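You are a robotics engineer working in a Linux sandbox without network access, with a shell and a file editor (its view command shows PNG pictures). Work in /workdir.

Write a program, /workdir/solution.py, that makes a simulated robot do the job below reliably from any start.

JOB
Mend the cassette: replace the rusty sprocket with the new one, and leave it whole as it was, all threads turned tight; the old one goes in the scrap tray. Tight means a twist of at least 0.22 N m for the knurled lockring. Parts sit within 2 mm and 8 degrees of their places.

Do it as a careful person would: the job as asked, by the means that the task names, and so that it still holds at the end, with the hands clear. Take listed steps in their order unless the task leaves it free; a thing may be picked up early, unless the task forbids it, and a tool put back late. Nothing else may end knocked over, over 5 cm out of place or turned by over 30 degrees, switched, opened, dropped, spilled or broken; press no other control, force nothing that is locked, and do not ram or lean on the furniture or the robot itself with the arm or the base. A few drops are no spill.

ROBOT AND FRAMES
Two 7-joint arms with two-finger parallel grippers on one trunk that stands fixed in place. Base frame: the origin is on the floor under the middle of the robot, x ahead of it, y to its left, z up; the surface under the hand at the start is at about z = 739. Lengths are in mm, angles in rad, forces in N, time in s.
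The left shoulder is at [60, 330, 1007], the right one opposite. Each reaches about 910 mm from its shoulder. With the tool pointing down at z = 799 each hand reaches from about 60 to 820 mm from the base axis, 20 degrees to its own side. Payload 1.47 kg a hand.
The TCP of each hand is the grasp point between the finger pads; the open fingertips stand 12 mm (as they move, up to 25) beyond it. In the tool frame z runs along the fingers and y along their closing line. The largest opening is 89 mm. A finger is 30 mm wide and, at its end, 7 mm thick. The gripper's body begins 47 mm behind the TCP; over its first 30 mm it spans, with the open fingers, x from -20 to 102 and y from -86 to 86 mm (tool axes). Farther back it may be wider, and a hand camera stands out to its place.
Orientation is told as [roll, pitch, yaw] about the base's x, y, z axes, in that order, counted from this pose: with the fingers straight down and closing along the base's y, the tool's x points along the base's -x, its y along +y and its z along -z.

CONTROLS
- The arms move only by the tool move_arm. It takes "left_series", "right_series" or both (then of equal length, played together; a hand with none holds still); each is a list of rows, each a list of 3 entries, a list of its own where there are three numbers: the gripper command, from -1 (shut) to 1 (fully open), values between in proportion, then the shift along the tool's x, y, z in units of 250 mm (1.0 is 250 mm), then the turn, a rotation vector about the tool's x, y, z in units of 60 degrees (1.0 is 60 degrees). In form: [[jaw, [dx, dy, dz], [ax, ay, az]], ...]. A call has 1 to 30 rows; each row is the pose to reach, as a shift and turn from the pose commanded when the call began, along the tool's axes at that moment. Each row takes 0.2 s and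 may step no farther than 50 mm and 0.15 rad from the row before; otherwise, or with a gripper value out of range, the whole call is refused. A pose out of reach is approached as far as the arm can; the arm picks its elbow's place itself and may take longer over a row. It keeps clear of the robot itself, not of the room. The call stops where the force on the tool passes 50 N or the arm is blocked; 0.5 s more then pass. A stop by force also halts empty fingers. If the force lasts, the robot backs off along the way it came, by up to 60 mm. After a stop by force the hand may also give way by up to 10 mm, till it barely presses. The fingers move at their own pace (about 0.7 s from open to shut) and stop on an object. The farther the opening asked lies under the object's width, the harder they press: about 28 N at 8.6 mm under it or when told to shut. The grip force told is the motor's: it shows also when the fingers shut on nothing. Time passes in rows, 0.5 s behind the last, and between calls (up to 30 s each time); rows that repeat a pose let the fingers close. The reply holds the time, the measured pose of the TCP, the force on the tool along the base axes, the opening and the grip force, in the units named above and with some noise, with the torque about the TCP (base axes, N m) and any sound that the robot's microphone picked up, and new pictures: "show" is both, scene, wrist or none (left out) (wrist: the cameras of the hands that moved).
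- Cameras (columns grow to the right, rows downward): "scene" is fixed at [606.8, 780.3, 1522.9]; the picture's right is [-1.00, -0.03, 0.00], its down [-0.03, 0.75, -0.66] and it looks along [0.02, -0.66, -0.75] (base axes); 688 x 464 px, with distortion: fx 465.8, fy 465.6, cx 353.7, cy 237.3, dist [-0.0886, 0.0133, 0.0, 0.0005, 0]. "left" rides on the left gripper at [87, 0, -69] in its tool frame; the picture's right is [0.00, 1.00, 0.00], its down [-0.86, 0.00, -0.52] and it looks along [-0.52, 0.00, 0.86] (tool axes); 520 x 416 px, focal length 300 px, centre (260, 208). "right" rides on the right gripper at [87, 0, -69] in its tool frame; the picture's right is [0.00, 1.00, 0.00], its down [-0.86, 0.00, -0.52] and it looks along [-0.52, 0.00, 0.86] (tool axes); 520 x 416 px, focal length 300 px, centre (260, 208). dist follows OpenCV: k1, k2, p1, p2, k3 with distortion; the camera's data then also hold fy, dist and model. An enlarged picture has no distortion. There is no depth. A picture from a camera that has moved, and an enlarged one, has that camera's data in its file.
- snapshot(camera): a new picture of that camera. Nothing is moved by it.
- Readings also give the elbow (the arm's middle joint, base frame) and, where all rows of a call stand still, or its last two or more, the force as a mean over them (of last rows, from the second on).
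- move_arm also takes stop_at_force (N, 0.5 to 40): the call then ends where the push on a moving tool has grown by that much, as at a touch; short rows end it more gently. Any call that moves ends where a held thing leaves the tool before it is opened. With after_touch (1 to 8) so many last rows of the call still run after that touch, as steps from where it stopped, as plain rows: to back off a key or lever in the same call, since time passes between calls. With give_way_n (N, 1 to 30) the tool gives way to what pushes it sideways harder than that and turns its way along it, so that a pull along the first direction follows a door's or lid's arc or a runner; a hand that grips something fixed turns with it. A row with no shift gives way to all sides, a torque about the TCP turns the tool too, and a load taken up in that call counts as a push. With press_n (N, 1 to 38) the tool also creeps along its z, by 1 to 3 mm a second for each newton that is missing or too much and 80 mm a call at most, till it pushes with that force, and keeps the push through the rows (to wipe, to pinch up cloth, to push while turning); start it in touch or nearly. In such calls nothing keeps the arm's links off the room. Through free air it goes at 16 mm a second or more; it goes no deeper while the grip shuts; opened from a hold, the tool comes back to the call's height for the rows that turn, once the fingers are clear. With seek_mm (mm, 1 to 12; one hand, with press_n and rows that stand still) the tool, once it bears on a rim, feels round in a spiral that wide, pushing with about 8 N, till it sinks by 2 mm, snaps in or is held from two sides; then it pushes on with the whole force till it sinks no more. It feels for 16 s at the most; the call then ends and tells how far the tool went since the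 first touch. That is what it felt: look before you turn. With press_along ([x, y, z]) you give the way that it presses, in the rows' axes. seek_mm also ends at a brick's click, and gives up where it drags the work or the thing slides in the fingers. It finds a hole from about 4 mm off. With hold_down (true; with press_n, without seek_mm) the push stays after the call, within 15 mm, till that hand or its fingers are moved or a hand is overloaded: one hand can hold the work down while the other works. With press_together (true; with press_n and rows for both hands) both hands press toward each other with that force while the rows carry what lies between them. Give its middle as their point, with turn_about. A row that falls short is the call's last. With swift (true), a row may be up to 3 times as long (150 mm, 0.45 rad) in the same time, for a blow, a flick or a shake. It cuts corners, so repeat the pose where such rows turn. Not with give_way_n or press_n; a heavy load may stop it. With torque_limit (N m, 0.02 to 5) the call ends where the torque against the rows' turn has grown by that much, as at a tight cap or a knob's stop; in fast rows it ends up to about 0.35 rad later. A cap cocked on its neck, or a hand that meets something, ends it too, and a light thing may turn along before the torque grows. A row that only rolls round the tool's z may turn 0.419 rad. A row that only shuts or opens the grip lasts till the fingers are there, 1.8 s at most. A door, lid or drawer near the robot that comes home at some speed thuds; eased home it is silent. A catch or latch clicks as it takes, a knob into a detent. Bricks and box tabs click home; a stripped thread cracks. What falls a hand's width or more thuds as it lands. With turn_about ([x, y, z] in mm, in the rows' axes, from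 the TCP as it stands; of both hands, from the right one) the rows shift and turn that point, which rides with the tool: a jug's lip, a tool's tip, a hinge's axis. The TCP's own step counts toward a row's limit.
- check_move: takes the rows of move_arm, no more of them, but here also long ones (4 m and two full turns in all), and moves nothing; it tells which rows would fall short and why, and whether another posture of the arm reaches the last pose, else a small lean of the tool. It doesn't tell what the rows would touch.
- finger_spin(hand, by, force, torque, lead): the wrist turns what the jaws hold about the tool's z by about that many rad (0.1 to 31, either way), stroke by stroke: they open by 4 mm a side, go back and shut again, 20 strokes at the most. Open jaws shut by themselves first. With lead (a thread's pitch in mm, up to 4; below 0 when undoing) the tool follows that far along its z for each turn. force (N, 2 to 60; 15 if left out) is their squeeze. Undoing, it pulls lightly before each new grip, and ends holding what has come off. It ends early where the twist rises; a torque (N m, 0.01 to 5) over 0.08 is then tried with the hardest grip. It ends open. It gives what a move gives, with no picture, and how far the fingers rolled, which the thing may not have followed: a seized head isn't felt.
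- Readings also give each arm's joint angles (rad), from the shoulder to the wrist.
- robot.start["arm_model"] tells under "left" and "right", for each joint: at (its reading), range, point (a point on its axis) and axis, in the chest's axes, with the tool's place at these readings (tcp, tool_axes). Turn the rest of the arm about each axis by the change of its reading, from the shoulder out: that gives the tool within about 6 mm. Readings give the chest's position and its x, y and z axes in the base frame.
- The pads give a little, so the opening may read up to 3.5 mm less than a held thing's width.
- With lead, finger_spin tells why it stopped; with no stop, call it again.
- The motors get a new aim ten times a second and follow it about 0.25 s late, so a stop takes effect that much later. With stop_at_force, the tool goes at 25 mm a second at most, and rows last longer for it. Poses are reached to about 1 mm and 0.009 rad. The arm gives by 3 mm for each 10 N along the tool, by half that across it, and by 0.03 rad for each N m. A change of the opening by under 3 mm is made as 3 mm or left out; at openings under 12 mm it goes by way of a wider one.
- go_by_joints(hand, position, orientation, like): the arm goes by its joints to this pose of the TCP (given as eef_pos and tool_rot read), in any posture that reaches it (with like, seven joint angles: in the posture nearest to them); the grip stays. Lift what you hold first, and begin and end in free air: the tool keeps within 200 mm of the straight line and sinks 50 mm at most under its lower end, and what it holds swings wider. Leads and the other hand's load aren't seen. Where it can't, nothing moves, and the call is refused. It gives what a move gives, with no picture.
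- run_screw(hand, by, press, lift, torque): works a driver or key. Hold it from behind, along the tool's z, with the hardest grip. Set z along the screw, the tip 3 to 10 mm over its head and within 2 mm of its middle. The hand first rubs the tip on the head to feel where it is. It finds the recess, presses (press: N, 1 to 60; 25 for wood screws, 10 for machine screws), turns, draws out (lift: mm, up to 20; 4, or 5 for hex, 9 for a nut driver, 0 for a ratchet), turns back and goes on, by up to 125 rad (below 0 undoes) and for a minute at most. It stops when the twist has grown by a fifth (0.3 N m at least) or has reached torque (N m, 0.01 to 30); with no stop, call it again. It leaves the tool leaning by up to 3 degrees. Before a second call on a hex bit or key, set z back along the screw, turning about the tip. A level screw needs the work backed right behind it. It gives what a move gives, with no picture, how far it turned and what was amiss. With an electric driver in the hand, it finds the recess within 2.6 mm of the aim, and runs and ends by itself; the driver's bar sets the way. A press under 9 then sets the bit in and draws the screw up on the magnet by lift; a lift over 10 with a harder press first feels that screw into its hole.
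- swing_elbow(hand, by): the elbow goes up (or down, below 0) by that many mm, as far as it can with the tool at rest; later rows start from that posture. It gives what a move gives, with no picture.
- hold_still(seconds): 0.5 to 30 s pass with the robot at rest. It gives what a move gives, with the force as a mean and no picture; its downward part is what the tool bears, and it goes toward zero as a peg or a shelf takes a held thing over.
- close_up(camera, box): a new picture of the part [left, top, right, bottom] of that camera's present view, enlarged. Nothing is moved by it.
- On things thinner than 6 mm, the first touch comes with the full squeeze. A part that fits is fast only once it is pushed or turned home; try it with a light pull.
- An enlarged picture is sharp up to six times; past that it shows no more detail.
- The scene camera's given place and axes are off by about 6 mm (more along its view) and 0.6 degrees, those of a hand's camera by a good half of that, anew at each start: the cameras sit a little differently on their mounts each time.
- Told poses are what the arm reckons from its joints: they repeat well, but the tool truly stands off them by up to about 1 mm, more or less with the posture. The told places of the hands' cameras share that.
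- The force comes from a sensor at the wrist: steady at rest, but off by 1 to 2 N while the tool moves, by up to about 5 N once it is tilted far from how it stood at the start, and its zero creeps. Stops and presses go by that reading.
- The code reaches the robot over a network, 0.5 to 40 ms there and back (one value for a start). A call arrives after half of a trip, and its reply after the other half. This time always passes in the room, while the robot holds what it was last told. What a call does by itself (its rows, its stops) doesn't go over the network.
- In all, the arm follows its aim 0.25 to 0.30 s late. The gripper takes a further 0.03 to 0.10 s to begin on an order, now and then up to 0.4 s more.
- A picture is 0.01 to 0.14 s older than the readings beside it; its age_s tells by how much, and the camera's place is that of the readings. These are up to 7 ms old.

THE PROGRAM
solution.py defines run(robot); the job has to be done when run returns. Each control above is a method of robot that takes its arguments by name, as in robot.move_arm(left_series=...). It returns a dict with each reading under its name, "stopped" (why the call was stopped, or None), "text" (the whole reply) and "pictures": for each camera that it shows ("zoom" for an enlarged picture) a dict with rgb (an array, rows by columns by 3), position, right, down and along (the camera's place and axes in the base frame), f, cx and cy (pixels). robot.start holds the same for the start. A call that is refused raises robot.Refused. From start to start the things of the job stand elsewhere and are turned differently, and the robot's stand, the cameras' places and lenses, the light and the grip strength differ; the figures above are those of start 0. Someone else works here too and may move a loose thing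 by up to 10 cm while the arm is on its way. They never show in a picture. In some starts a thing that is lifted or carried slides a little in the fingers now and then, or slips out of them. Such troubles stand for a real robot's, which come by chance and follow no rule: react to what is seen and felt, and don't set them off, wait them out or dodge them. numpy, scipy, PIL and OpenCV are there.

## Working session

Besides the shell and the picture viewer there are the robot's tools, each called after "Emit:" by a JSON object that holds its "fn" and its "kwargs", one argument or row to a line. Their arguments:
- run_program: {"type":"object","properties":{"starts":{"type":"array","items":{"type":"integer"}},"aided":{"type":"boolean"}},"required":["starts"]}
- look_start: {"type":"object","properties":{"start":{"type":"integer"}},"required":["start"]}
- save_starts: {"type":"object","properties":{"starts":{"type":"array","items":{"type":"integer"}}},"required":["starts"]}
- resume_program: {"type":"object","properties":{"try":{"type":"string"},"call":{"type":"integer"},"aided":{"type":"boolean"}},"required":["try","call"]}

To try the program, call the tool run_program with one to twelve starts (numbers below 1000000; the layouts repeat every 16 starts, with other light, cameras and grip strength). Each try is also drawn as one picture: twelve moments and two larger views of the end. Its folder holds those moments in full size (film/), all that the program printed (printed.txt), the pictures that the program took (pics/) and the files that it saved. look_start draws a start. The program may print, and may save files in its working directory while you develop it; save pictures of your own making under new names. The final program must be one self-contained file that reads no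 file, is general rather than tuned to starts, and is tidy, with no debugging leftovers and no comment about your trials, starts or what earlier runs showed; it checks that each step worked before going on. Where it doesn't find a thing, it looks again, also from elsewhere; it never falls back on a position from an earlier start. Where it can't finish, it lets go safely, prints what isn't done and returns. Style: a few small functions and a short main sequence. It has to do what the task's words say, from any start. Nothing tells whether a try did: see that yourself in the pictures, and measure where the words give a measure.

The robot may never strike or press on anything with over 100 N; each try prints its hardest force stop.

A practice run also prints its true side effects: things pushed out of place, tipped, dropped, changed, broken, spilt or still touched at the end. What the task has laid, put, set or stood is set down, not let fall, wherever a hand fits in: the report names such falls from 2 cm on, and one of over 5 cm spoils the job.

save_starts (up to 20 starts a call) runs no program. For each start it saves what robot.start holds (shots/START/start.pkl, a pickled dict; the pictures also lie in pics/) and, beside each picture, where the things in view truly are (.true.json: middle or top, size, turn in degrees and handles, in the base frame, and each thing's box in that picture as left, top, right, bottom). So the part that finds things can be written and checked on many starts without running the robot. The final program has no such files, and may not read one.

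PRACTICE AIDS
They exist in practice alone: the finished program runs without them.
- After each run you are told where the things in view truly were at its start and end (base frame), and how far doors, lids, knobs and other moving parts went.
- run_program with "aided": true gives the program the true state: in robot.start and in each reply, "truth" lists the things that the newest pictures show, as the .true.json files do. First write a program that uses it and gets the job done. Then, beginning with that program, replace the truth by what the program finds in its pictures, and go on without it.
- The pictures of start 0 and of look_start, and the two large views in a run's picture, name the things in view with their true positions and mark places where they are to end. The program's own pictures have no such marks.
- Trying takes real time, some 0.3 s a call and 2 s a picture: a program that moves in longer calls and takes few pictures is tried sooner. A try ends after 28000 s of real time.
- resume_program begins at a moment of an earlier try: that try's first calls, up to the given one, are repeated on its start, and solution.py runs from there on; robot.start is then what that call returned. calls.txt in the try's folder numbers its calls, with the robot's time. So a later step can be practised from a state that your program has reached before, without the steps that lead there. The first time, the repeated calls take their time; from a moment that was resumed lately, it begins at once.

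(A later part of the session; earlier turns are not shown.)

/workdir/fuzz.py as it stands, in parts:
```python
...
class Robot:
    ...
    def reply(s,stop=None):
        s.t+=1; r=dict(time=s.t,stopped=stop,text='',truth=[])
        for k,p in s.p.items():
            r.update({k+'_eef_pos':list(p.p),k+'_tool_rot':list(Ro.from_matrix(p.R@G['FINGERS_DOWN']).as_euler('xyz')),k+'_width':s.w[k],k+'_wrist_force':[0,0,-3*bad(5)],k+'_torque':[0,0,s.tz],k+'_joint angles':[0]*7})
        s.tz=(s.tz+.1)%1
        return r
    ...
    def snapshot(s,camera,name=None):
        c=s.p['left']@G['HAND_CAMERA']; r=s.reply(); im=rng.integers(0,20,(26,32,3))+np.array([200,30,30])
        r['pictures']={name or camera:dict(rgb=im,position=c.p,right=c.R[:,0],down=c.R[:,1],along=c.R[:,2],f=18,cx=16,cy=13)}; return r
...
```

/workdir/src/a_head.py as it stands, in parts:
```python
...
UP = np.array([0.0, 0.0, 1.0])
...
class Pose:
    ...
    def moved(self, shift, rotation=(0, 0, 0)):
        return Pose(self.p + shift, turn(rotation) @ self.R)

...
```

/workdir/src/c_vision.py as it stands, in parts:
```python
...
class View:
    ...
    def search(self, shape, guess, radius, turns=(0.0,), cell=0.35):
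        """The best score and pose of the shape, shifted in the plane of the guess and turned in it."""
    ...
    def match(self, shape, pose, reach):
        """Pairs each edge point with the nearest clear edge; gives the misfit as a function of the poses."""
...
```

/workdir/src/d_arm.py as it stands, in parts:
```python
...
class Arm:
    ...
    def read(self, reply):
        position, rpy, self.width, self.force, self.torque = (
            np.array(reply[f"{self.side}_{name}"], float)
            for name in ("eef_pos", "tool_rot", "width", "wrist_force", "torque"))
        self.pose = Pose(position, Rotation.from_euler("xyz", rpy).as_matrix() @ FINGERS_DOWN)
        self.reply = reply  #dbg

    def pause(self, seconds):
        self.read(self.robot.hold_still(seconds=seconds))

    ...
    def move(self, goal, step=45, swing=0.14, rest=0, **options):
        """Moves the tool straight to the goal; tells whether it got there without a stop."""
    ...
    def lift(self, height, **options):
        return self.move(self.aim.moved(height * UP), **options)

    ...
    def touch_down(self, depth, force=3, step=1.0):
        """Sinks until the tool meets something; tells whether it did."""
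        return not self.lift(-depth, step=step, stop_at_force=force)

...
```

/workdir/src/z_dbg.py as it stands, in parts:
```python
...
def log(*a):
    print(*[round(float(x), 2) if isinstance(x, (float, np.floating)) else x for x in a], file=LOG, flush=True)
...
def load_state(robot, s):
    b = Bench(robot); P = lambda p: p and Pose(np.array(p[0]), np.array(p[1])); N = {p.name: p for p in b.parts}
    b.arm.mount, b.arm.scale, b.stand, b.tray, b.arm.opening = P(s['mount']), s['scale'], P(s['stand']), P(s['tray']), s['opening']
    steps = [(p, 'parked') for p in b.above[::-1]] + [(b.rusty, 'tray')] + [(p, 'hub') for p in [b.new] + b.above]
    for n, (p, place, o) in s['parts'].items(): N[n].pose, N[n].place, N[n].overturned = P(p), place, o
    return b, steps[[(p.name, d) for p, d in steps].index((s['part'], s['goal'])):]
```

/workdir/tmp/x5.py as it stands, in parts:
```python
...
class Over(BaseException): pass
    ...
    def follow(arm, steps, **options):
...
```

View /tmp/a.png

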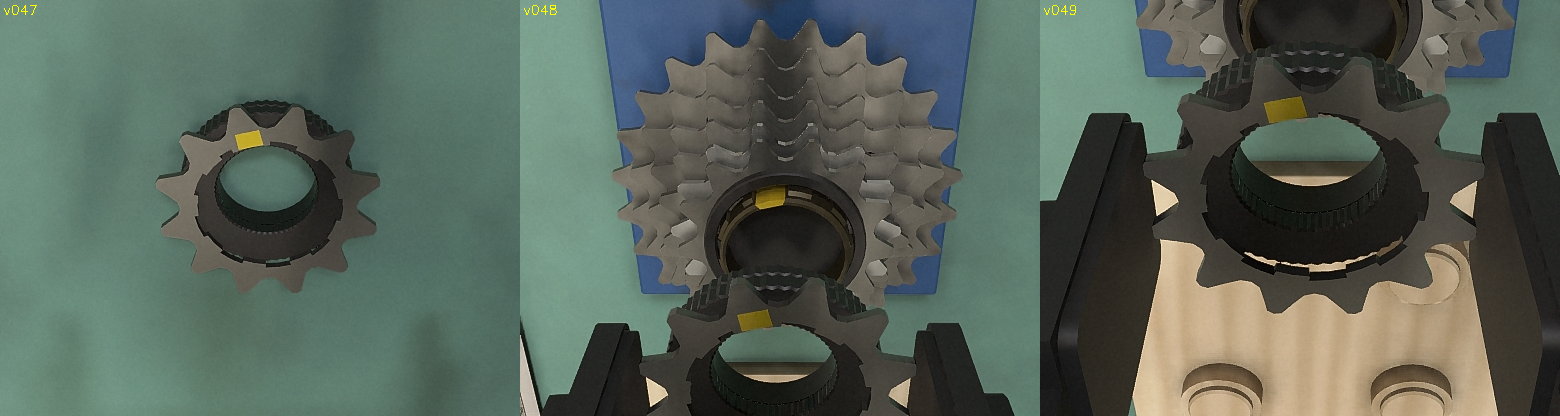

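```bash
cd /workdir && cat > tmp/cl.py <<'E'
import re,glob,numpy as np
rows=[]
for f in sorted(glob.glob('runs/*/log.txt')):
    L=open(f).read().split('\n'); ring=None; rel=None; sc=None
    vec=lambda l:np.array(re.search(r'\[([^\]]*)\]',l).group(1).split(),float)
    for l in L:
        try:
            if l.startswith('calibrated'): sc=float(l.split()[-1])
            if l.startswith('sight lockring'): ring=vec(l)
            if l.startswith('released 12') and ring is not None and rel is None: rel=vec(l)-ring; r0=ring; h=float(l.split()[-1])
            if l.startswith('sight 12') and rel is not None:
                rows.append((np.hypot(*(vec(l)-r0)[:2]),f.split('/')[1],rel.round(1),(vec(l)-r0).round(1),h,sc)); break
        except Exception as e: pass
rows.sort(key=lambda r:r[0])
print(len(rows))
for r in rows[:30]+rows[-6:]: print('%.2f'%r[0],*r[1:])
E
python3 tmp/cl.py; ls runs | cut -c1-3 | uniq -c | tr '\n' ' '
```

```text
53
0.17 026_start107 [-0.2 -0.   7.6] [0.  0.2 8.3] 8.23 94.07
0.18 026_start102 [-0.3 -0.1  8.6] [ 0.1 -0.2  8. ] 9.34 94.17
0.30 026_start101 [-0.   0.1  8.9] [-0.1  0.3  8.9] 8.99 98.86
0.31 030_start1 [-0.2  4.9 10.1] [0.2 0.3 6.8] 10.5 98.48
0.34 024_start0 [ 0.  -0.1  9.1] [ 0.2 -0.3  8.9] 9.05 95.23
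0.39 026_start111 [-0.3 -0.   9.5] [-0.4  0.1  8.9] 9.73 95.55
0.39 027_start0 [-0.  -0.3 11.3] [0.2 0.3 8.8] 11.33 95.45
0.42 026_start108 [-0.3  0.3  8.4] [-0.4  0.2  8.6] 9.0 92.64
0.43 024_start3 [0.3 0.2 9.3] [0.4 0.1 8.6] 7.67 99.19
0.53 026_start106 [ 0.2 -0.4  8.9] [-0.4 -0.4  8.2] 9.6 98.77
0.61 026_start105 [-0.4 -0.   8.8] [-0.6 -0.1  8.6] 9.28 98.79
0.64 024_start5 [-0.1  0.1  9.4] [0.1 0.6 9.1] 9.63 99.11
0.66 024_start4 [ 0.4 -0.6  9. ] [ 0.2 -0.6  8.7] 9.32 94.98
0.72 027_start12 [-0.8  0.2  9.8] [-0.6  0.4  8.4] 10.29 92.74
0.83 026_start109 [-0.1  0.2  8.5] [-0.3  0.8  8.4] 9.2 96.88
0.84 024_start12 [-0.3  0.8  8.5] [-0.4  0.7  8.8] 9.28 92.85
0.87 027_start9 [ 0.7 -0.6 11.7] [ 0.7 -0.5  8.4] 12.14 98.98
0.95 024_start1 [ 0.7 -0.8  8.9] [ 0.7 -0.6  8.7] 8.92 98.38
1.00 026_start103 [0.7 0.1 9.8] [ 1.  -0.2  9.2] 9.55 99.97
1.04 026_start100 [0.1 0.1 8.6] [0.  1.  8.5] 8.79 95.09
3.67 030_start2 [ 1.2  3.3 11.4] [1.1 3.5 8.5] 11.62 94.38
3.86 031_start128 [-0.2  4.9 10.9] [0.4 3.8 8.7] 11.19 95.4
3.91 028_start105 [ 0.2  3.8 10.5] [0.3 3.9 9. ] 10.89 99.0
4.03 031_start121 [ 0.7  4.2 11.4] [0.4 4.  8.9] 11.39 98.99
4.11 028_start114 [ 0.9  4.  10. ] [0.8 4.  8.4] 10.62 94.4
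4.15 031_start122 [-0.3  3.8 11.2] [-1.   4.   8.7] 11.52 98.25
4.17 031_start129 [-0.2  3.8 10.6] [-0.3  4.2  9. ] 10.92 98.43
4.28 028_start119 [-0.4  4.3 11.4] [-0.1  4.3  9.4] 11.47 100.42
4.30 030_start10 [-0.8  3.9 10.4] [-0.7  4.2  8.7] 10.99 98.72
4.30 030_start11 [-0.2  4.9 11.1] [-0.7  4.2  8.2] 11.86 94.13
5.45 030_start6 [-0.5  4.8 10.6] [1.1 5.3 7.7] 11.73 94.19
8.41 031_start127 [-0.1  4.3 11.1] [-4.2  7.3  8.8] 11.15 95.08
9.51 030_start15 [-0.4  4.4 10.6] [ 7.9 -5.3 10.6] 11.18 95.66
10.40 030_start3 [ 0.   4.7 11.3] [7.5 7.2 8.7] 12.09 99.37
32.39 027_start14 [-25.  -20.9 156.4] [-24.8 -20.8  -3.1] 158.5 93.26
134.46 030_start4 [ -42.6 -129.1  159.1] [ -44.  -127.1   -3.2] 160.83 94.77
      1 002       1 003       1 004       1 005       1 006       1 007       1 008       1 009       1 010       1 011       1 012       1 013       2 015       2 016       2 017       1 018       1 019       4 020       2 021       6 022       3 023       6 024      12 025      11 026      12 027      12 028       1 029      12 030      12 031 
```

```bash
cd /workdir && ./lg 031_start131 170 | grep -v '^   mark\|^rectangle\|^stand\|^overhang' | awk '/STATE 10 /,/STATE 15 /'; awk '/STATE 11 /,/STATE 13 /' runs/031_start131/log.txt | cut -c1-200 | grep -A5 '^plan'
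```

```text
STATE 10 upper spacer parked -> hub t=431.3
sight upper spacer 0.98 [543.37 142.63 734.08] [-0.37  0.13  0.63] -90.3 0.39 -0.21 False [0.98]
depth [-0.37  0.53 -0.49]
grasped upper spacer 40.56 [ 0.17  0.53 24.32] [-0.7  0.3  3.4]
MISHAP upper spacer the part slipped out of the fingers
STATE 11 upper spacer astray -> hub t=446.6
spot -10.0 -94.0 63.12
sight upper spacer 0.41 [687.3   72.69 822.25] [-0.09  3.74 -4.67] -0.01 0.29 0.1 True [0.41]
scan 0.68 [687.04  69.42 750.2 ] 0.0
scan 0.54 [521.48  48.61 736.29] 0.0
scan 0.48 [677.44 221.38 750.2 ] 0.0
scan 0.39 [533.16  41.84 736.29] 0.0
scan 0.39 [535.28  62.42 750.2 ] 0.0
scan 0.37 [720.59   4.47 736.29] 0.0
sight upper spacer 0.23 [703.96 -23.67 742.85] [-16.63 -28.14   6.56] -0.0 0.36 -0.17 True [0.23]
scan 0.36 [670.09 -51.76 722.81] 25.78
scan 0.36 [529.24 194.99 750.2 ] 0.0
scan 0.75 [698.5   60.64 750.2 ] 0.0
scan 0.56 [523.32  48.28 736.29] 0.0
scan 0.52 [681.89 229.5  736.29] 0.0
scan 0.4 [534.65  62.73 750.2 ] 0.0
scan 0.38 [658.77 105.23 767.04] 25.78
scan 0.38 [485.36 231.05 736.29] 0.0
sight upper spacer 0.0 [491.57 212.51 736.59] [  6.21 -18.55   0.29] 0.0 0.71 -0.22 True [0.]
scan 0.37 [669.73 -48.84 750.2 ] 0.0
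sight upper spacer 0.28 [641.57 -16.77 738.74] [-28.16  32.08 -11.47] 0.03 2.59 -0.14 True [0.28]
scan 0.35 [667.62 -37.62 750.2 ] 0.0
scan 0.52 [530.1   33.93 750.2 ] 0.0
scan 0.48 [696.   118.21 757.49] 25.78
scan 0.42 [ 673.42 -109.08  736.29] 0.0
scan 0.41 [686.1   68.58 827.71] 0.0
sight upper spacer 0.42 [687.62  72.79 822.11] [ 1.52  4.21 -5.61] -0.0 0.13 0.1 True [0.42]
scan 0.37 [719.96   8.91 736.29] 0.0
sight upper spacer 0.24 [717.11  13.3  734.85] [-2.85  4.39 -1.44] 0.01 2.54 -0.23 True [0.24]
scan 0.36 [828.04  47.61 712.98] 25.78
scan 0.36 [633.02  24.74 736.29] 0.0
scan 0.5 [798.43 392.7  750.2 ] 0.0
scan 0.46 [676.05 223.78 750.2 ] 0.0
scan 0.44 [717.38 412.52 736.29] 0.0
scan 0.44 [698.54 320.05 750.2 ] 0.0
scan 0.43 [780.06 299.68 750.2 ] 0.0
scan 0.35 [744.99 476.46 736.29] 0.0
scan 0.49 [804.38 391.12 736.29] 0.0
scan 0.4 [719.12 410.23 736.29] 0.0
scan 0.32 [647.21 402.14 736.29] 0.0
scan 0.69 [539.71  44.26 713.84] 25.78
scan 0.39 [515.46  58.43 750.2 ] 0.0
scan 0.37 [655.17 106.83 762.92] 25.78
sight upper spacer 0.92 [659.01 105.35 751.8 ] [  3.85  -1.47 -11.11] -0.0 0.78 0.01 True [0.92]
plan -2.25 -45.0 0.0 0.0
MISHAP upper spacer something is in the way to the upper spacer
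STATE 12 upper spacer astray -> hub t=536.5
spot -10.0 -94.0 63.12
sight upper spacer 0.95 [659.09 105.33 751.88] [ 0.07 -0.02  0.08] -0.06 0.9 0.01 True [0.95]
plan -2.63 -67.56 0.0 0.0
MISHAP upper spacer something is in the way to the upper spacer
STATE 13 upper spacer astray -> hub t=563.9
spot -10.0 -94.0 63.12
sight upper spacer 0.94 [658.93 105.55 751.76] [-0.16  0.22 -0.12] 0.02 0.6 -0.03 True [0.94]
plan -3.13 -67.48 0.0 0.0
MISHAP upper spacer something is in the way to the upper spacer
STATE 14 upper spacer astray -> hub t=590.5
spot -10.0 -94.0 63.12
sight upper spacer 0.95 [659.02 105.31 751.82] [ 0.1  -0.24  0.06] 0.03 0.91 -0.0 True [0.95]
plan -3.63 -67.47 0.0 0.0
MISHAP upper spacer something is in the way to the upper spacer
STATE 15 upper spacer astray -> hub t=617.4
plan -2.25 -45.0 0.0 0.0
      t=532.4 [651.8 113.2 878.8] yaw=-45.1 w=45.9 [0.5 0.1 0.6] Tz=0.01 [-2.  -1.1  2.2]  
      t=535.1 [650.8 113.4 827.5] yaw=-45.1 w=45.9 [0.5 0.1 0.8] Tz=0.0 [-2.  -1.2  2.2] {'stop_at_force': 4} 
      t=536.5 [651.5 113.2 821. ] yaw=-45.1 w=46.5 [0.  0.4 2.4] Tz=-0.01 [-2.  -1.2  2.2] {'stop_at_force': 4} stopped in row 4 : F
MISHAP upper spacer something is in the way to the upper spacer
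STATE 12 upper spacer astray -> hub t=536.5
--
plan -2.63 -67.56 0.0 0.0
      t=560.1 [654.9 115.2 878.9] yaw=-67.4 w=46.8 [0.7 0.3 0.3] Tz=0.02 [-2.  -1.1  1.8]  
      t=562.8 [654.8 114.9 827.5] yaw=-67.4 w=46.8 [0.3 0.1 0.4] Tz=0.01 [-2.  -1.2  1.8] {'stop_at_force': 4} 
      t=563.9 [655.3 115.1 825.8] yaw=-67.4 w=46.8 [-0.2 -0.3  1.4] Tz=0.0 [-2.  -1.2  1.8] {'stop_at_force': 4} stopped in row 3 : F
MISHAP upper spacer something is in the way to the upper spacer
STATE 13 upper spacer astray -> hub t=563.9
```

```bash
cd /workdir && for d in runs/024_* runs/026_* runs/028_* runs/031_*; do echo $d $(grep '^grasped 12' $d/log.txt | sed -n 2p | cut -c26-) "|" $(grep '^gap 12' $d/log.txt | head -1 | cut -c26-); done | cut -c6-150
```

```text
024_start0 51.24 [-0.41 -0.41 20.29] [-0.5 0.4 -0.1] | [ 0.12 0.05 -0.46] 0.13
024_start1 51.23 [-0.53 -0.27 20.25] [-0.1 -0.1 -0.2] | [-0.07 0.06 3.89] -0.24
024_start12 51.37 [ 0.12 0.36 21.13] [0. 0.3 0.6] | [ 0.15 -0.06 3.63] 0.02
024_start3 51.21 [ 0.45 -0.4 20.69] [ 0.2 0.1 -0.4] | [0.07 0.03 0.76] -0.09
024_start4 51.48 [ 0.06 0.53 20.87] [-0.2 0.2 0. ] | [ 0.09 0.42 -0.13] -0.3
024_start5 51.16 [-0.04 -0.53 20.5 ] [-0.2 0. 0.4] | [ 0.08 -0.06 -0.34] 0.18
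026_start100 51.32 [-0.31 0.3 20.94] [ 0.3 -0.1 0.4] | [0.49 0.04 3.1 ] -0.06 [-0.9 0.1 -0.1]
026_start101 51.38 [ 0.71 -0.09 20.26] [0. 0.4 0.7] | [0.34 0.34 6.41] -0.07 [-0.4 0. 0.5]
026_start102 51.29 [-0.6 -0.23 20.49] [-0.1 0.4 0.3] | [ 0.12 -0.41 4.2 ] 0.25 [-0.1 0.1 0.9]
026_start103 51.22 [ 0.1 -0.44 20.22] [-0.4 0.4 -0.3] | [-0.06 -0.08 0.21] 0.17 [-0.3 0.2 0.5]
026_start105 51.52 [-0.4 -0.68 20.26] [-0.2 -1.2 0.6] | [-0.13 -0.06 7.78] -0.12 [ 4.1 -0.6 -7.4]
026_start106 51.03 [-0.75 -0.55 20.85] [ 0.1 -0.1 -0.2] | [ 0.53 0.2 -0.18] 0.04 [-0.2 0.2 0.1]
026_start107 51.45 [-0.1 0.32 20.54] [-0.2 0.1 0.2] | [ 0.01 0.53 -0.11] 0.32 [-0.1 0. 0.8]
026_start108 51.27 [ 0.39 -0.1 20.93] [-0.5 0.5 2.5] | [-0.01 -0.08 -0.24] -0.15 [0.4 0. 0.5]
026_start109 51.09 [ 0.42 -0.61 21.03] [-0.5 0.1 0.7] | [ 0.25 0.01 -0.34] -0.02 [-0.3 0.1 0.9]
026_start110 |
026_start111 50.86 [-0.29 0. 20.91] [ 0.1 -0.1 0.2] | [0.29 0.02 0.21] -0.08 [-0.2 -0.1 0.3]
028_start101 51.33 [ 0.2 -0.18 20.29] [-0.1 -0.1 0.9] | [ 0.06 -0.1 -0.23] -0.31 [1.3 1.2 1. ]
028_start105 51.41 [ 0.04 0.36 20.39] [-0.3 -0.9 0.6] | [ 0.04 0.35 -0.4 ] 0.06 [0. 0.3 0.4]
028_start110 51.35 [ 0.08 -0.4 20.48] [ 0. 0.3 -0.1] | [-0.01 0.41 -0.02] -0.18 [0.4 0.4 0.6]
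028_start112 51.36 [ 0.1 0.57 21.23] [-0.6 -0.8 0.2] | [ 0.2 0.13 -0.87] 0.04 [0. 0.4 3.9]
028_start113 51.29 [ 0.31 -0.73 20.78] [-0.1 0.1 0.6] | [ 0.1 0.2 -0.22] -0.23 [0.1 0.4 0.8]
028_start114 51.27 [ 0.18 0.07 21.25] [ 0.2 -0.1 0.3] | [ 0.23 0.3 -0.18] 0.02 [-0.2 -0.1 0.9]
028_start115 51.1 [ 0.55 -0.38 20.13] [-0.6 -0.3 0.5] | [ 0.33 -0.46 4.9 ] 0.21 [0. 0.2 0.9]
028_start116 51.03 [ 0.11 0.58 20.66] [ 0.1 -0.1 0.4] | [ 0.15 0.33 -0.16] -0.03 [0. 0. 0.9]
028_start117 51.0 [-0.14 0.68 20.44] [ 0. -0.1 0.3] | [-0.14 0.08 -0.51] -0.16 [-0.1 0.3 1.1]
028_start118 51.34 [-0.18 0.46 21.32] [0.3 0.1 0.2] | [ 0. 0.12 -0.16] 0.21 [0.3 0.8 0.3]
028_start119 50.99 [ 0.16 0.34 20.48] [-1.1 0.4 2.8] | [-0.32 0.14 -0.18] 0.18 [0.1 0.4 0.7]
028_start120 51.21 [-0.46 0.38 20.41] [0.5 0.1 0.4] | [ 0.07 0.02 -0.19] -0.26 [-0.1 0.2 0.3]
031_start121 51.32 [-0.56 0.32 20.23] [0.1 0. 0.5] | [-0.12 0.34 -0.36] 0.19 [0.4 0.1 0.6]
031_start122 51.3 [-0.24 0.27 19.99] [-0.1 -0.6 0. ] | [0.03 0.28 0.2 ] -0.17 [ 0. 1. -0.2]
031_start123 51.88 [-0.12 0.09 20.67] [0.1 0.4 0.2] | [-0.1 -0.31 3.44] -0.2 [-0.1 -0.2 0.3]
031_start124 51.37 [-0.58 0.55 20.95] [-0.2 0.4 -0.2] | [ 0.19 -0.19 -0.1 ] 0.08 [0.1 0.4 0.5]
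031_start125 51.01 [-0.56 -0.47 21.16] [ 0.2 -0.1 -0.2] | [0.16 0.09 0.11] 0.16 [0. 0.3 0.6]
031_start126 |
031_start127 51.12 [-0.1 0.06 20.62] [0. 0.4 0.3] | [ 0.49 0.01 -0.51] 0.29 [-0.2 0. 0.7]
031_start128 51.16 [ 0.27 -0.42 20.77] [-0.1 -0.2 0. ] | [-0.22 0.36 -0.08] -0.03 [0.3 0.6 0.6]
031_start129 51.2 [-0.21 -0.44 20.11] [-0.2 0.2 0.8] | [ 0.03 -0.69 -0.17] -0.01 [ -1.2 -1.7 -12. ]
031_start130 51.23 [-0.5 0.32 21.1 ] [ 0. -0.8 0.5] | [ 0.27 0.05 -0.34] -0.19 [ 0.1 -0.1 0.7]
031_start131 |
031_start9 51.27 [-0.19 0.17 20.3 ] [0. 0.3 0.1] | [-0.15 0.4 0.09] -0.24 [0.3 0.1 0.6]
```

```bash
cd /workdir && grep -n ' 47[0-9]\.\| 48[0-9]\.\| 49[0-2]\.' runs/031_start129/calls.txt | cut -c1-120 | head -30; cat tmp/x5.py | head -60; cat build.py
```

```text
309:309 471.0 s move_arm
310:310 474.2 s move_arm
311:311 475.1 s move_arm
312:312 476.7 s move_arm
313:313 478.1 s move_arm
314:314 479.4 s move_arm
315:315 479.5 s close_up
316:316 481.1 s move_arm
317:317 482.1 s move_arm
318:318 483.6 s move_arm
319:319 484.8 s move_arm
320:320 485.8 s move_arm
321:321 487.3 s move_arm
322:322 488.4 s move_arm
323:323 489.8 s move_arm
324:324 491.0 s move_arm
325:325 491.0 s close_up
326:326 491.4 s close_up
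327:327 492.8 s move_arm
TRUE = {'lockring': 'lockring', '12': 'twelve', '13': 'thirteen', 'upper': 'spacer', 'lower': 'spacer', 'rusty': 'rusty', 'new': 'new spr'}
def truth(robot, part, cams=('left', 'scene')):
    for cam in cams:
        t = robot.snapshot(camera=cam)['truth']
        t = t if isinstance(t, list) else [x for v in t.values() for x in (v['things'] if isinstance(v, dict) else v)]
        t = [(x['name'], x['centre'], x['yaw'], x['tilt']) for x in t if TRUE[part.name.split()[0]] in x['name']]
        if t: break
    return t
class Over(BaseException): pass
real_run, real_follow, real_state, real_init = run, Arm.follow, save_state, Bench.__init__
def run(robot):
    global save_state
    rng = np.random.default_rng(int(robot.start['pictures']['left']['rgb'].sum()) + SEED); B = []; since = [0]
    def init(self, robot): real_init(self, robot); B.append(self)
    def follow(arm, steps, **options):
        length = np.linalg.norm(steps[-1][0])
        if (B and B[0].held and arm.side == 'left' and arm.holding and not options and length > 25 and arm.pose.tilt < 1
                and arm.reply['time'] < 1000 and rng.random() < RATE * (len(steps) + 3) / 8):
            k = int(rng.integers(len(steps))); steps = (steps + [steps[-1]])[:k + 2]; jaw = (arm.width + 8) / 44.5 - 1
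            arm.read(robot.move_arm(left_series=[[-1 if i < k else float(jaw), list(s / 250), list(r / (60 * DEG))] for i, (s, r) in enumerate(steps)]))
            arm.aim = arm.pose; arm.opening = float(arm.width); since[0] = arm.reply['time']
            log('DROP', B[0].stand.inverse().apply(arm.pose.p).round())
            raise Trouble('dropped')
        return real_follow(arm, steps, **options)
    def save_state(bench, part, goal):
        real_state(bench, part, goal)
        if part.place == 'astray':
            bench.arm.pause(1.5)
            t = truth(robot, part, ['scene']) or truth(robot, part, ['left'])
            log('TRUTH', [(k[1:], bench.stand.inverse().apply(np.array(k[1])).round()) for k in t])
            if bench.arm.reply['time'] > since[0] + 300 > 300: raise Over
        if bench.arm.reply['time'] > 1400: raise Over
    Bench.__init__, Arm.follow = init, follow
    try: real_run(robot)
    except Over: print('over')
    raise SystemExit('harness')
SEED, RATE = 1, 0.11
import sys,glob
src=''.join(open(f).read() for f in sorted(glob.glob('/workdir/src/[a-h]_*.py')))
if 'final' in sys.argv: src=''.join(l for l in src.splitlines(True) if not l.rstrip().endswith('#dbg'))
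else: src+='\n\n'+open('/workdir/src/z_dbg.py').read()+''.join('\n'+open(f).read() for f in sys.argv[1:])
compile(src,'solution.py','exec'); open('/workdir/solution.py','w').write(src); print(len(src.splitlines()),'lines')
```

```bash
cd /workdir && cat > tmp/x6.py <<E
STATE = $(cat runs/031_start129/state11.txt)
E
cat >> tmp/x6.py <<'E'
def tell(robot, tag):
    t = robot.snapshot(camera='left')['truth']
    t = t if isinstance(t, list) else [x for v in t.values() for x in (v['things'] if isinstance(v, dict) else v)]
    print(tag, [(x['name'][:8], x['centre'], x.get('size'), x['yaw'], x['tilt']) for x in t if 'twelve' in x['name'] or 'lockring' in x['name']])
def run(robot):
    b, steps = load_state(robot, STATE); arm = b.arm; arm.opening = 0
    tell(robot, 'lifted')
    arm.lift(772 - arm.pose.p[2], rest=2); tell(robot, 'low')
    arm.touch_down(20, force=2); print(arm.pose.p, arm.force); tell(robot, 'touched')
    arm.lift(12, rest=2); tell(robot, 'up again')
    arm.follow([(-z * UP, 0 * UP) for z in (50, 0, 0, 0)], swift=True); tell(robot, 'jerk')
    arm.follow([(0 * UP, a * UP) for a in (0.4, 0, 0.4, 0, 0)], swift=True); tell(robot, 'flick')
    arm.touch_down(20, force=2); arm.lift(-1); arm.move(arm.aim.moved(0, 0.4 * UP), rest=2);  print(arm.pose.p, arm.force, arm.torque)
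    tell(robot, 'twisted'); arm.lift(12, rest=2); tell(robot, 'up again')
    arm.touch_down(20, force=2); arm.lift(-1); arm.move(arm.aim.moved((0, 8, 0)), step=2, rest=2);  print(arm.pose.p, arm.force, arm.torque)
    tell(robot, 'slid'); arm.lift(12, rest=2); tell(robot, 'up again')
    raise SystemExit('harness')
E
python3 build.py tmp/x6.py
```

```text
1283 lines
```

Emit:
{"fn": "resume_program", "kwargs": {
  "try": "031_start129",
  "call": 322,
  "aided": true
}}

```text
start 129: the program crashed; ended at 514 s after 25 calls; force stops 0; side effects: wc sprocket is still touched; picture: runs/032_start129/film.png
truly, at the start (base frame, mm): riveted sprocket cluster middle [694.0, 75.0, 798.0], turned -99.0 degrees; sixteen tooth sprocket middle [694.0, 75.0, 806.0], turned -99.0 degrees; new sprocket middle [709.0, 406.0, 748.0], turned -49.0 degrees; thirteen tooth sprocket middle [694.0, 75.0, 816.0], turned -99.0 degrees; twelve tooth sprocket middle [694.0, 75.0, 821.0], turned -99.0 degrees; knurled lockring middle [694.0, 75.0, 824.0], turned 157.0 degrees; rusty sprocket middle [694.0, 75.0, 811.0], turned -99.0 degrees; scrap top [638.0, -166.0, 734.0], turned -123.0 degrees; scrap tray middle [638.0, -166.0, 744.0], turned -123.0 degrees; cassette stand middle [694.0, 75.0, 777.0], turned -99.0 degrees
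truly, at the end (base frame, mm): riveted sprocket cluster middle [694.0, 75.0, 798.0], turned -99.0 degrees; sixteen tooth sprocket middle [694.0, 75.0, 806.0], turned -99.0 degrees; new sprocket middle [694.0, 75.0, 811.0], turned -99.0 degrees; thirteen tooth sprocket middle [693.0, 75.0, 816.0], turned -99.0 degrees; spacer ring middle [694.0, 74.0, 818.0], turned -90.0 degrees; twelve tooth sprocket middle [533.0, 62.0, 752.0], turned -66.0 degrees; knurled lockring middle [533.0, 59.0, 735.0], turned 171.0 degrees; rusty sprocket middle [640.0, -166.0, 735.0], turned -40.0 degrees; scrap top [638.0, -166.0, 734.0], turned -123.0 degrees; cassette stand middle [694.0, 75.0, 777.0], turned -99.0 degrees; scrap tray middle [638.0, -166.0, 744.0], turned -123.0 degrees; sprocket board middle [737.0, 316.0, 740.0], turned -99.0 degrees; cassette leaflet middle [900.0, 26.0, 863.0], turned -100.0 degrees
lifted [('twelve t', [533.0, 54.0, 854.0], [50.0, 50.0, 2.0], -90.0, 0), ('knurled ', [533.0, 50.0, 848.0], [39.0, 39.0, 10.0], 148.0, 1)]
low [('twelve t', [533.0, 54.0, 753.0], [50.0, 50.0, 2.0], -90.0, 0), ('knurled ', [533.0, 50.0, 735.0], [39.0, 39.0, 10.0], 148.0, 0)]
[532.5  54.2 759.3] [ 0.1 -0.1  0.4]
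touched [('twelve t', [533.0, 54.0, 741.0], [50.0, 50.0, 2.0], -90.0, 0), ('knurled ', [533.0, 50.0, 735.0], [39.0, 39.0, 10.0], 148.0, 0)]
up again [('twelve t', [533.0, 54.0, 753.0], [50.0, 50.0, 2.0], -90.0, 0), ('knurled ', [533.0, 50.0, 735.0], [39.0, 39.0, 10.0], 148.0, 0)]
jerk [('twelve t', [533.0, 54.0, 753.0], [50.0, 50.0, 2.0], -90.0, 0), ('knurled ', [533.0, 50.0, 735.0], [39.0, 39.0, 10.0], 148.0, 0)]
flick [('twelve t', [533.0, 54.0, 753.0], [50.0, 50.0, 2.0], -90.0, 0), ('knurled ', [533.0, 50.0, 735.0], [39.0, 39.0, 10.0], 148.0, 0)]
[532.7  54.9 759.3] [0.6 0.5 2.9] [ 0.03  0.07 -0.02]
twisted [('twelve t', [533.0, 54.0, 740.0], [50.0, 50.0, 2.0], -66.0, 0), ('knurled ', [534.0, 51.0, 735.0], [39.0, 39.0, 10.0], 171.0, 0)]
up again [('twelve t', [533.0, 54.0, 752.0], [50.0, 50.0, 2.0], -66.0, 0), ('knurled ', [534.0, 51.0, 735.0], [39.0, 39.0, 10.0], 171.0, 0)]
[532.5  62.1 759.3] [ 0.  -1.4  2.6] [-0.01  0.05  0.  ]
slid [('twelve t', [533.0, 61.0, 740.0], [50.0, 50.0, 2.0], -66.0, 0), ('knurled ', [533.0, 58.0, 735.0], [39.0, 39.0, 10.0], 171.0, 0)]
up again [('twelve t', [533.0, 62.0, 752.0], [50.0, 50.0, 2.0], -66.0, 0), ('knurled ', [533.0, 59.0, 735.0], [39.0, 39.0, 10.0], 171.0, 0)]
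harness
```

```bash
cd /workdir && python3 - <<'E'
s=open('tmp/x6.py').read()
s=s[:s.index("    tell(robot, 'lifted')")]+'''    tell(robot, 'lifted')
    arm.pause(5); tell(robot, 'waited')
    arm.move(arm.aim.moved((-30, 0, 0)), rest=2); tell(robot, 'aside')
    arm.lift(-10, step=3, rest=2); tell(robot, 'down slowly')
    arm.lift(-20, rest=2); tell(robot, 'down 20')
    arm.lift(-40, rest=2); tell(robot, 'down 40')
    arm.lift(772 - arm.pose.p[2], step=5, rest=2); tell(robot, 'low')
    arm.follow([(0 * UP, a * UP) for a in (0.4, 0, 0)]); tell(robot, 'flick')
    raise SystemExit('harness')
'''
open('tmp/x6.py','w').write(s)
E
python3 build.py tmp/x6.py; cat runs/032_start129/log.txt | head -5
```

```text
1281 lines
      t=492.1 [532.7  55.  772.1] yaw=90.6 w=50.4 [ 0.2 -0.2  0.1] Tz=-0.01 [ 0.3  0.5 -0.9]  
      t=495.9 [532.5  54.2 759.3] yaw=90.5 w=50.4 [ 0.1 -0.1  0.4] Tz=-0.01 [ 0.3  0.6 -0.9] {'stop_at_force': 2} stopped in row 16 : F
      t=497.1 [532.1  54.6 771.6] yaw=90.6 w=50.4 [ 0.3 -0.2  0. ] Tz=-0.02 [ 0.3  0.5 -0.9]  
      t=498.5 [532.6  54.9 771.6] yaw=90.5 w=50.4 [ 0.2 -0.1 -0.1] Tz=-0.01 [ 0.3  0.5 -0.9] {'swift': True} 
      t=500.1 [532.3  54.6 771.5] yaw=90.7 w=50.4 [ 0.  -0.1 -0.1] Tz=-0.01 [ 0.3  0.5 -0.9] {'swift': True} 
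```

Emit:
{"fn": "resume_program", "kwargs": {
  "try": "031_start129",
  "call": 322,
  "aided": true
}}

```text
start 129: the program crashed; ended at 505 s after 17 calls; force stops 0; side effects: wc sprocket is still touched; picture: runs/033_start129/film.png
truly, at the start (base frame, mm): riveted sprocket cluster middle [694.0, 75.0, 798.0], turned -99.0 degrees; sixteen tooth sprocket middle [694.0, 75.0, 806.0], turned -99.0 degrees; new sprocket middle [709.0, 406.0, 748.0], turned -49.0 degrees; thirteen tooth sprocket middle [694.0, 75.0, 816.0], turned -99.0 degrees; twelve tooth sprocket middle [694.0, 75.0, 821.0], turned -99.0 degrees; knurled lockring middle [694.0, 75.0, 824.0], turned 157.0 degrees; rusty sprocket middle [694.0, 75.0, 811.0], turned -99.0 degrees; scrap top [638.0, -166.0, 734.0], turned -123.0 degrees; scrap tray middle [638.0, -166.0, 744.0], turned -123.0 degrees; cassette stand middle [694.0, 75.0, 777.0], turned -99.0 degrees
truly, at the end (base frame, mm): riveted sprocket cluster middle [694.0, 75.0, 798.0], turned -99.0 degrees; sixteen tooth sprocket middle [694.0, 75.0, 806.0], turned -99.0 degrees; new sprocket middle [694.0, 75.0, 811.0], turned -99.0 degrees; thirteen tooth sprocket middle [693.0, 75.0, 816.0], turned -99.0 degrees; spacer ring middle [694.0, 74.0, 818.0], turned -90.0 degrees; twelve tooth sprocket middle [503.0, 54.0, 753.0], turned -90.0 degrees; knurled lockring middle [539.0, 24.0, 735.0], turned -117.0 degrees; rusty sprocket middle [640.0, -166.0, 735.0], turned -40.0 degrees; scrap top [638.0, -166.0, 734.0], turned -123.0 degrees; cassette stand middle [694.0, 75.0, 777.0], turned -99.0 degrees; scrap tray middle [638.0, -166.0, 744.0], turned -123.0 degrees; sprocket board middle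 [737.0, 316.0, 740.0], turned -99.0 degrees; cassette leaflet middle [900.0, 26.0, 863.0], turned -100.0 degrees
lifted [('twelve t', [533.0, 54.0, 854.0], [50.0, 50.0, 2.0], -90.0, 0), ('knurled ', [533.0, 50.0, 848.0], [39.0, 39.0, 10.0], 148.0, 1)]
waited [('twelve t', [533.0, 54.0, 854.0], [50.0, 50.0, 2.0], -90.0, 0), ('knurled ', [539.0, 24.0, 735.0], [39.0, 39.0, 10.0], -117.0, 180)]
aside [('twelve t', [502.0, 54.0, 854.0], [50.0, 50.0, 2.0], -90.0, 0), ('knurled ', [539.0, 24.0, 735.0], [39.0, 39.0, 10.0], -117.0, 180)]
down slowly [('twelve t', [503.0, 53.0, 844.0], [50.0, 50.0, 2.0], -90.0, 0), ('knurled ', [539.0, 24.0, 735.0], [39.0, 39.0, 10.0], -117.0, 180)]
down 20 [('twelve t', [502.0, 54.0, 824.0], [50.0, 50.0, 2.0], -90.0, 0), ('knurled ', [539.0, 24.0, 735.0], [39.0, 39.0, 10.0], -117.0, 180)]
down 40 [('twelve t', [503.0, 54.0, 784.0], [50.0, 50.0, 2.0], -90.0, 0), ('knurled ', [539.0, 24.0, 735.0], [39.0, 39.0, 10.0], -117.0, 180)]
low [('twelve t', [503.0, 54.0, 753.0], [50.0, 50.0, 2.0], -90.0, 0), ('knurled ', [539.0, 24.0, 735.0], [39.0, 39.0, 10.0], -117.0, 180)]
flick [('twelve t', [503.0, 54.0, 753.0], [50.0, 50.0, 2.0], -90.0, 0), ('knurled ', [539.0, 24.0, 735.0], [39.0, 39.0, 10.0], -117.0, 180)]
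harness
```

```bash
cd /workdir && python3 - <<'E'
s=open('tmp/x6.py').read()
s=s[:s.index("    tell(robot, 'lifted')")]+'''    for step in (45, 2, 45):
        arm.lift(6, step=step, rest=0); tell(robot, 'lifted')
        for _ in range(4):
            arm.pause(2); tell(robot, 'waited %.1f' % arm.reply['time'])
        arm.lift(-6.3, step=2, rest=4); print(arm.force)
    raise SystemExit('harness')
'''
s=s.replace("x['centre'], x.get('size'), x['yaw'], x['tilt'])","x['centre'], x['tilt'])")
open('tmp/x6.py','w').write(s)
E
python3 build.py tmp/x6.py
```

```text
1278 lines
```

Emit:
{"fn": "resume_program", "kwargs": {
  "try": "031_start129",
  "call": 321,
  "aided": true
}}

```text
start 129: the program crashed; ended at 530 s after 35 calls; force stops 0; side effects: wc sprocket is still touched; picture: runs/034_start129/film.png
truly, at the start (base frame, mm): riveted sprocket cluster middle [694.0, 75.0, 798.0], turned -99.0 degrees; sixteen tooth sprocket middle [694.0, 75.0, 806.0], turned -99.0 degrees; new sprocket middle [709.0, 406.0, 748.0], turned -49.0 degrees; thirteen tooth sprocket middle [694.0, 75.0, 816.0], turned -99.0 degrees; twelve tooth sprocket middle [694.0, 75.0, 821.0], turned -99.0 degrees; knurled lockring middle [694.0, 75.0, 824.0], turned 157.0 degrees; rusty sprocket middle [694.0, 75.0, 811.0], turned -99.0 degrees; scrap top [638.0, -166.0, 734.0], turned -123.0 degrees; scrap tray middle [638.0, -166.0, 744.0], turned -123.0 degrees; cassette stand middle [694.0, 75.0, 777.0], turned -99.0 degrees
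truly, at the end (base frame, mm): riveted sprocket cluster middle [694.0, 75.0, 798.0], turned -99.0 degrees; sixteen tooth sprocket middle [694.0, 75.0, 806.0], turned -99.0 degrees; new sprocket middle [694.0, 75.0, 811.0], turned -99.0 degrees; thirteen tooth sprocket middle [693.0, 75.0, 816.0], turned -99.0 degrees; spacer ring middle [694.0, 74.0, 818.0], turned -90.0 degrees; twelve tooth sprocket middle [533.0, 54.0, 741.0], turned -90.0 degrees; knurled lockring middle [534.0, 49.0, 735.0], turned 148.0 degrees; rusty sprocket middle [640.0, -166.0, 735.0], turned -40.0 degrees; scrap top [638.0, -166.0, 734.0], turned -123.0 degrees; cassette stand middle [694.0, 75.0, 777.0], turned -99.0 degrees; scrap tray middle [638.0, -166.0, 744.0], turned -123.0 degrees; sprocket board middle [737.0, 316.0, 740.0], turned -99.0 degrees; cassette leaflet middle [900.0, 26.0, 863.0], turned -100.0 degrees
lifted [('twelve t', [533.0, 54.0, 746.0], 0), ('knurled ', [534.0, 50.0, 740.0], 0)]
waited 492.7 [('twelve t', [533.0, 54.0, 746.0], 0), ('knurled ', [534.0, 51.0, 740.0], 0)]
waited 495.2 [('twelve t', [533.0, 54.0, 746.0], 0), ('knurled ', [534.0, 50.0, 740.0], 1)]
waited 497.8 [('twelve t', [533.0, 54.0, 746.0], 0), ('knurled ', [534.0, 50.0, 735.0], 0)]
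waited 500.3 [('twelve t', [533.0, 54.0, 746.0], 0), ('knurled ', [534.0, 50.0, 735.0], 0)]
[ 0.2 -0.5  0.9]
lifted [('twelve t', [533.0, 54.0, 746.0], 0), ('knurled ', [534.0, 50.0, 740.0], 1)]
waited 506.5 [('twelve t', [533.0, 54.0, 746.0], 0), ('knurled ', [534.0, 49.0, 735.0], 0)]
waited 509.0 [('twelve t', [533.0, 54.0, 746.0], 0), ('knurled ', [534.0, 49.0, 735.0], 0)]
waited 511.6 [('twelve t', [533.0, 54.0, 746.0], 0), ('knurled ', [534.0, 49.0, 735.0], 0)]
waited 514.2 [('twelve t', [533.0, 54.0, 746.0], 0), ('knurled ', [534.0, 49.0, 735.0], 0)]
[0.2 0.  0.9]
lifted [('twelve t', [533.0, 54.0, 746.0], 0), ('knurled ', [534.0, 49.0, 740.0], 0)]
waited 519.7 [('twelve t', [533.0, 54.0, 745.0], 0), ('knurled ', [534.0, 49.0, 740.0], 0)]
waited 522.2 [('twelve t', [533.0, 54.0, 745.0], 0), ('knurled ', [534.0, 49.0, 740.0], 0)]
waited 524.8 [('twelve t', [533.0, 54.0, 745.0], 0), ('knurled ', [534.0, 49.0, 739.0], 1)]
waited 527.3 [('twelve t', [533.0, 54.0, 745.0], 0), ('knurled ', [534.0, 49.0, 735.0], 0)]
[0.1 0.  2. ]
harness
```

```bash
cd /workdir && python3 - <<'E'
s=open('tmp/x6.py').read()
s=s[:s.index("def tell")]+'''def ring(robot):
    t = robot.snapshot(camera='left')['truth']
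    t = t if isinstance(t, list) else [x for v in t.values() for x in (v['things'] if isinstance(v, dict) else v)]
    return [x['centre'] + [x['yaw']] for x in t if 'lockring' in x['name']][0]
def run(robot):
    b, steps = load_state(robot, STATE); arm = b.arm; arm.opening = 0; home = arm.aim
    remedies = dict(
        bob=lambda: arm.follow([(-z * UP, 0 * UP) for z in (10, 0) * 4 + (0, 0)]),
        bob2=lambda: arm.follow([(-z * UP, 0 * UP) for z in (25, 0, 0) * 3 + (0,)], swift=True),
        roll=lambda: arm.follow([(0 * UP, a * UP) for a in (0.4, 0, 0) * 2 + (0,)], swift=True),
        side=lambda: arm.follow([(np.array([0, a, 0.]), 0 * UP) for a in (10, -10) * 4 + (0, 0)]))
    for name in ('bob', 'bob', 'bob2', 'bob2', 'roll', 'roll', 'side', 'side'):
        arm.lift(5, step=2, rest=0); before = ring(robot); t = arm.reply['time']
        remedies[name](); print(name, before, ring(robot), round(arm.reply['time'] - t, 1))
        arm.move(home.moved(-0.6 * UP), step=2, rest=4)
    raise SystemExit('harness')
'''
open('tmp/x6.py','w').write(s)
E
python3 build.py tmp/x6.py
```

```text
1282 lines
```

Emit:
{"fn": "resume_program", "kwargs": {
  "try": "031_start129",
  "call": 321,
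  "aided": true
}}

```text
start 129: the program crashed; ended at 534 s after 42 calls; force stops 0; side effects: wc sprocket is still touched; picture: runs/035_start129/film.png
truly, at the start (base frame, mm): riveted sprocket cluster middle [694.0, 75.0, 798.0], turned -99.0 degrees; sixteen tooth sprocket middle [694.0, 75.0, 806.0], turned -99.0 degrees; new sprocket middle [709.0, 406.0, 748.0], turned -49.0 degrees; thirteen tooth sprocket middle [694.0, 75.0, 816.0], turned -99.0 degrees; twelve tooth sprocket middle [694.0, 75.0, 821.0], turned -99.0 degrees; knurled lockring middle [694.0, 75.0, 824.0], turned 157.0 degrees; rusty sprocket middle [694.0, 75.0, 811.0], turned -99.0 degrees; scrap top [638.0, -166.0, 734.0], turned -123.0 degrees; scrap tray middle [638.0, -166.0, 744.0], turned -123.0 degrees; cassette stand middle [694.0, 75.0, 777.0], turned -99.0 degrees
truly, at the end (base frame, mm): riveted sprocket cluster middle [694.0, 75.0, 798.0], turned -99.0 degrees; sixteen tooth sprocket middle [694.0, 75.0, 806.0], turned -99.0 degrees; new sprocket middle [694.0, 75.0, 811.0], turned -99.0 degrees; thirteen tooth sprocket middle [693.0, 75.0, 816.0], turned -99.0 degrees; spacer ring middle [694.0, 74.0, 818.0], turned -90.0 degrees; twelve tooth sprocket middle [533.0, 54.0, 740.0], turned -89.0 degrees; knurled lockring middle [532.0, 52.0, 735.0], turned 148.0 degrees; rusty sprocket middle [640.0, -166.0, 735.0], turned -40.0 degrees; scrap top [638.0, -166.0, 734.0], turned -123.0 degrees; cassette stand middle [694.0, 75.0, 777.0], turned -99.0 degrees; scrap tray middle [638.0, -166.0, 744.0], turned -123.0 degrees; sprocket board middle [737.0, 316.0, 740.0], turned -99.0 degrees; cassette leaflet middle [900.0, 26.0, 863.0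], turned -100.0 degrees
bob [534.0, 50.0, 740.0, 148.0] [534.0, 50.0, 740.0, 148.0] 2.6
bob [533.0, 50.0, 739.0, 148.0] [534.0, 50.0, 739.0, 148.0] 2.6
bob2 [534.0, 49.0, 739.0, 148.0] [534.0, 50.0, 739.0, 148.0] 2.6
bob2 [534.0, 50.0, 739.0, 148.0] [532.0, 52.0, 735.0, 148.0] 2.6
roll [532.0, 52.0, 735.0, 148.0] [532.0, 52.0, 735.0, 148.0] 2.0
roll [532.0, 52.0, 735.0, 148.0] [532.0, 52.0, 735.0, 148.0] 2.0
side [532.0, 52.0, 735.0, 148.0] [532.0, 52.0, 735.0, 148.0] 2.6
side [532.0, 52.0, 735.0, 148.0] [532.0, 52.0, 735.0, 148.0] 2.7
harness
```

```bash
cd /workdir && awk '/STATE 12 /,/STATE 16 /' runs/031_start129/log.txt | cut -c1-170 | grep -B3 -A9 '^plan' | grep -v '^   mark' | sed 's/Tz=[^ ]* \[[^]]*\]//' | head -60
```

```text
   picture 52
sight 12 tooth sprocket 0.73 [658.17 193.91 735.62] [-0.27  2.31 -9.88] -9.36 16.21 0.01 True [0.73 0.59]
plan -0.3 -92.15 16.21 0.0
      t=547.8 [655.3 184.3 873. ] yaw=-91.8 w=56.8 [ 0.1 -0.3  0.1]   
      t=551.0 [654.9 185.  808.2] yaw=-91.8 w=56.8 [ 0.  -0.5  0.2]  {'stop_at_force': 4} 
      t=553.3 [657.1 197.4 765. ] yaw=-91.8 w=56.8 [-0.1 -0.4  0.4]  {'stop_at_force': 4} 
      t=554.5 [657.2 197.3 765.5] yaw=-91.8 w=56.8 [ 0.  -0.4  0.4]   
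      t=555.5 [657.3 196.5 765.7] yaw=-92.2 w=56.8 [-0.2 -0.4  0.2]   
      t=557.9 [658.2 197.9 760.5] yaw=-92.3 w=56.8 [-1.  -1.   2.3]  {'stop_at_force': 3} stopped in row 10 : F
      t=558.9 [657.8 198.3 760.4] yaw=-92.4 w=56.8 [-0.4 -1.2  2.4]   
depth [-0.08 -0.36  0.08]
      t=560.8 [657.7 196.8 763.5] yaw=-92.5 w=0.0 [-2.7 -1.3  7.5]   
--
   picture 54
sight 12 tooth sprocket 0.76 [678.31 193.61 735.4 ] [-0.18  0.09 -0.02] 112.96 15.56 0.01 True [0.76 0.61]
plan -0.78 -88.89 15.56 0.0
      t=587.7 [675.9 184.5 872.4] yaw=-88.9 w=56.8 [ 0.  -0.4  0.2]   
      t=590.9 [675.7 185.1 808. ] yaw=-88.9 w=56.8 [ 0.1 -0.4  0.2]  {'stop_at_force': 4} 
      t=593.2 [676.6 197.6 765.1] yaw=-88.9 w=56.8 [ 0.1 -0.4  0.3]  {'stop_at_force': 4} 
      t=594.4 [676.7 197.4 765.5] yaw=-88.9 w=56.8 [ 0.2 -0.4  0.3]   
      t=595.4 [677.1 196.5 765.4] yaw=-88.9 w=56.8 [ 0.1 -0.4  0.1]   
      t=597.8 [677.1 197.8 760. ] yaw=-88.9 w=56.8 [-0.2 -0.6  0.7]  {'stop_at_force': 3} stopped in row 9 : F
      t=598.7 [677.3 197.7 760.1] yaw=-88.9 w=56.8 [ 0.  -0.5  0.2]   
depth [-0.41  0.23  0.21]
      t=600.3 [677.7 196.6 763.2] yaw=-88.6 w=0.0 [-1.9 -1.5  6.3]   
--
   picture 56
sight 12 tooth sprocket 0.76 [690.42 194.59 735.13] [-0.13 -0.04 -0.37] 115.84 15.1 0.01 True [0.76 0.6 ]
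plan -1.26 -86.06 15.1 0.0
      t=626.2 [688.1 186.  873. ] yaw=-86.1 w=56.8 [ 0.  -0.3  0.1]   
      t=629.4 [688.1 185.8 808.3] yaw=-86.1 w=56.8 [ 0.1 -0.3  0.4]  {'stop_at_force': 4} 
      t=632.1 [688.9 197.4 764.8] yaw=-86.1 w=56.8 [ 0.  -0.5  0.3]  {'stop_at_force': 4} 
      t=633.3 [689.  197.3 765.2] yaw=-86.1 w=56.8 [ 0.3 -0.5  0.3]   
      t=634.2 [689.3 198.8 765.2] yaw=-86.1 w=56.8 [ 0.2 -0.5  0.4]   
      t=635.2 [689.  197.3 765.2] yaw=-86.2 w=56.8 [ 0.2 -0.4  0.1]   
      t=636.2 [689.7 198.1 765.4] yaw=-85.7 w=56.8 [ 0.1 -0.4  0.2]   
      t=637.1 [689.  197.3 765.3] yaw=-86.1 w=56.8 [ 0.2 -0.2  0.2]   
      t=638.1 [688.5 198.  765.3] yaw=-86.2 w=56.8 [ 0.1 -0.4  0.2]   
--
   picture 57
sight 12 tooth sprocket 0.77 [690.69 195.92 735.17] [0.26 1.33 0.04] 117.12 15.15 0.01 True [0.77 0.59]
plan -1.68 -128.52 15.15 0.0
      t=663.5 [697.  184.5 873.2] yaw=-128.4 w=56.4 [ 0.  -0.4  0.1]   
      t=666.9 [696.8 184.4 807.5] yaw=-128.3 w=56.4 [ 0.3 -0.4  0.1]  {'stop_at_force': 4} 
      t=669.3 [696.5 196.9 764.3] yaw=-128.3 w=56.4 [ 0.1 -0.3  0.3]  {'stop_at_force': 4} 
      t=670.5 [696.7 196.5 764.7] yaw=-128.3 w=56.4 [ 0.1 -0.3  0.2]   
      t=671.4 [698.1 196.8 764.5] yaw=-128.5 w=56.4 [ 0.  -0.6  0. ]   
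      t=672.4 [697.1 196.3 764.5] yaw=-128.8 w=56.4 [ 0.  -0.4  0. ]   
      t=675.1 [697.8 198.  758.7] yaw=-128.9 w=56.4 [-0.6 -0.1  1.5]  {'stop_at_force': 3} stopped in row 11 : F
      t=676.0 [697.6 198.2 758.6] yaw=-128.9 w=56.8 [ 0.7 -1.   1.9]   
depth [-0.27 -0.12 -0.61]
```

```bash
cd /workdir && cat > tmp/cl.py <<'E'
import re,glob,numpy as np
for f in sorted(glob.glob('runs/0[23]*/log.txt')):
    L=open(f).read().split('\n'); st=None; out=[]
    vec=lambda l:np.array(re.search(r'\[([^\]]*)\]',l).group(1).split(),float)
    for l in L:
        if l.startswith('stand '): st=vec(l)
        m=re.match(r'sight (\w+).*sprocket ([\d.]+) ',l)
        if m and st is not None and np.hypot(*(vec(l)-st)[:2])<3: out.append((m.group(1),float(m.group(2)),round(vec(l)[2]-st[2])))
    if out: print(f.split('/')[1],sorted(set(out),key=lambda o:o[1])[:3], max(o[1] for o in out))
E
python3 tmp/cl.py
```

```text
025_start11 [('12', 0.35, 81)] 0.35
025_start2 [('12', 0.35, 79)] 0.35
027_start7 [('rusty', 0.54, 95)] 0.54
031_start126 [('13', 0.36, 81), ('13', 0.37, 83), ('13', 0.37, 82)] 0.46
031_start129 [('12', 0.41, 89), ('12', 0.41, 88), ('12', 0.42, 89)] 0.45
```

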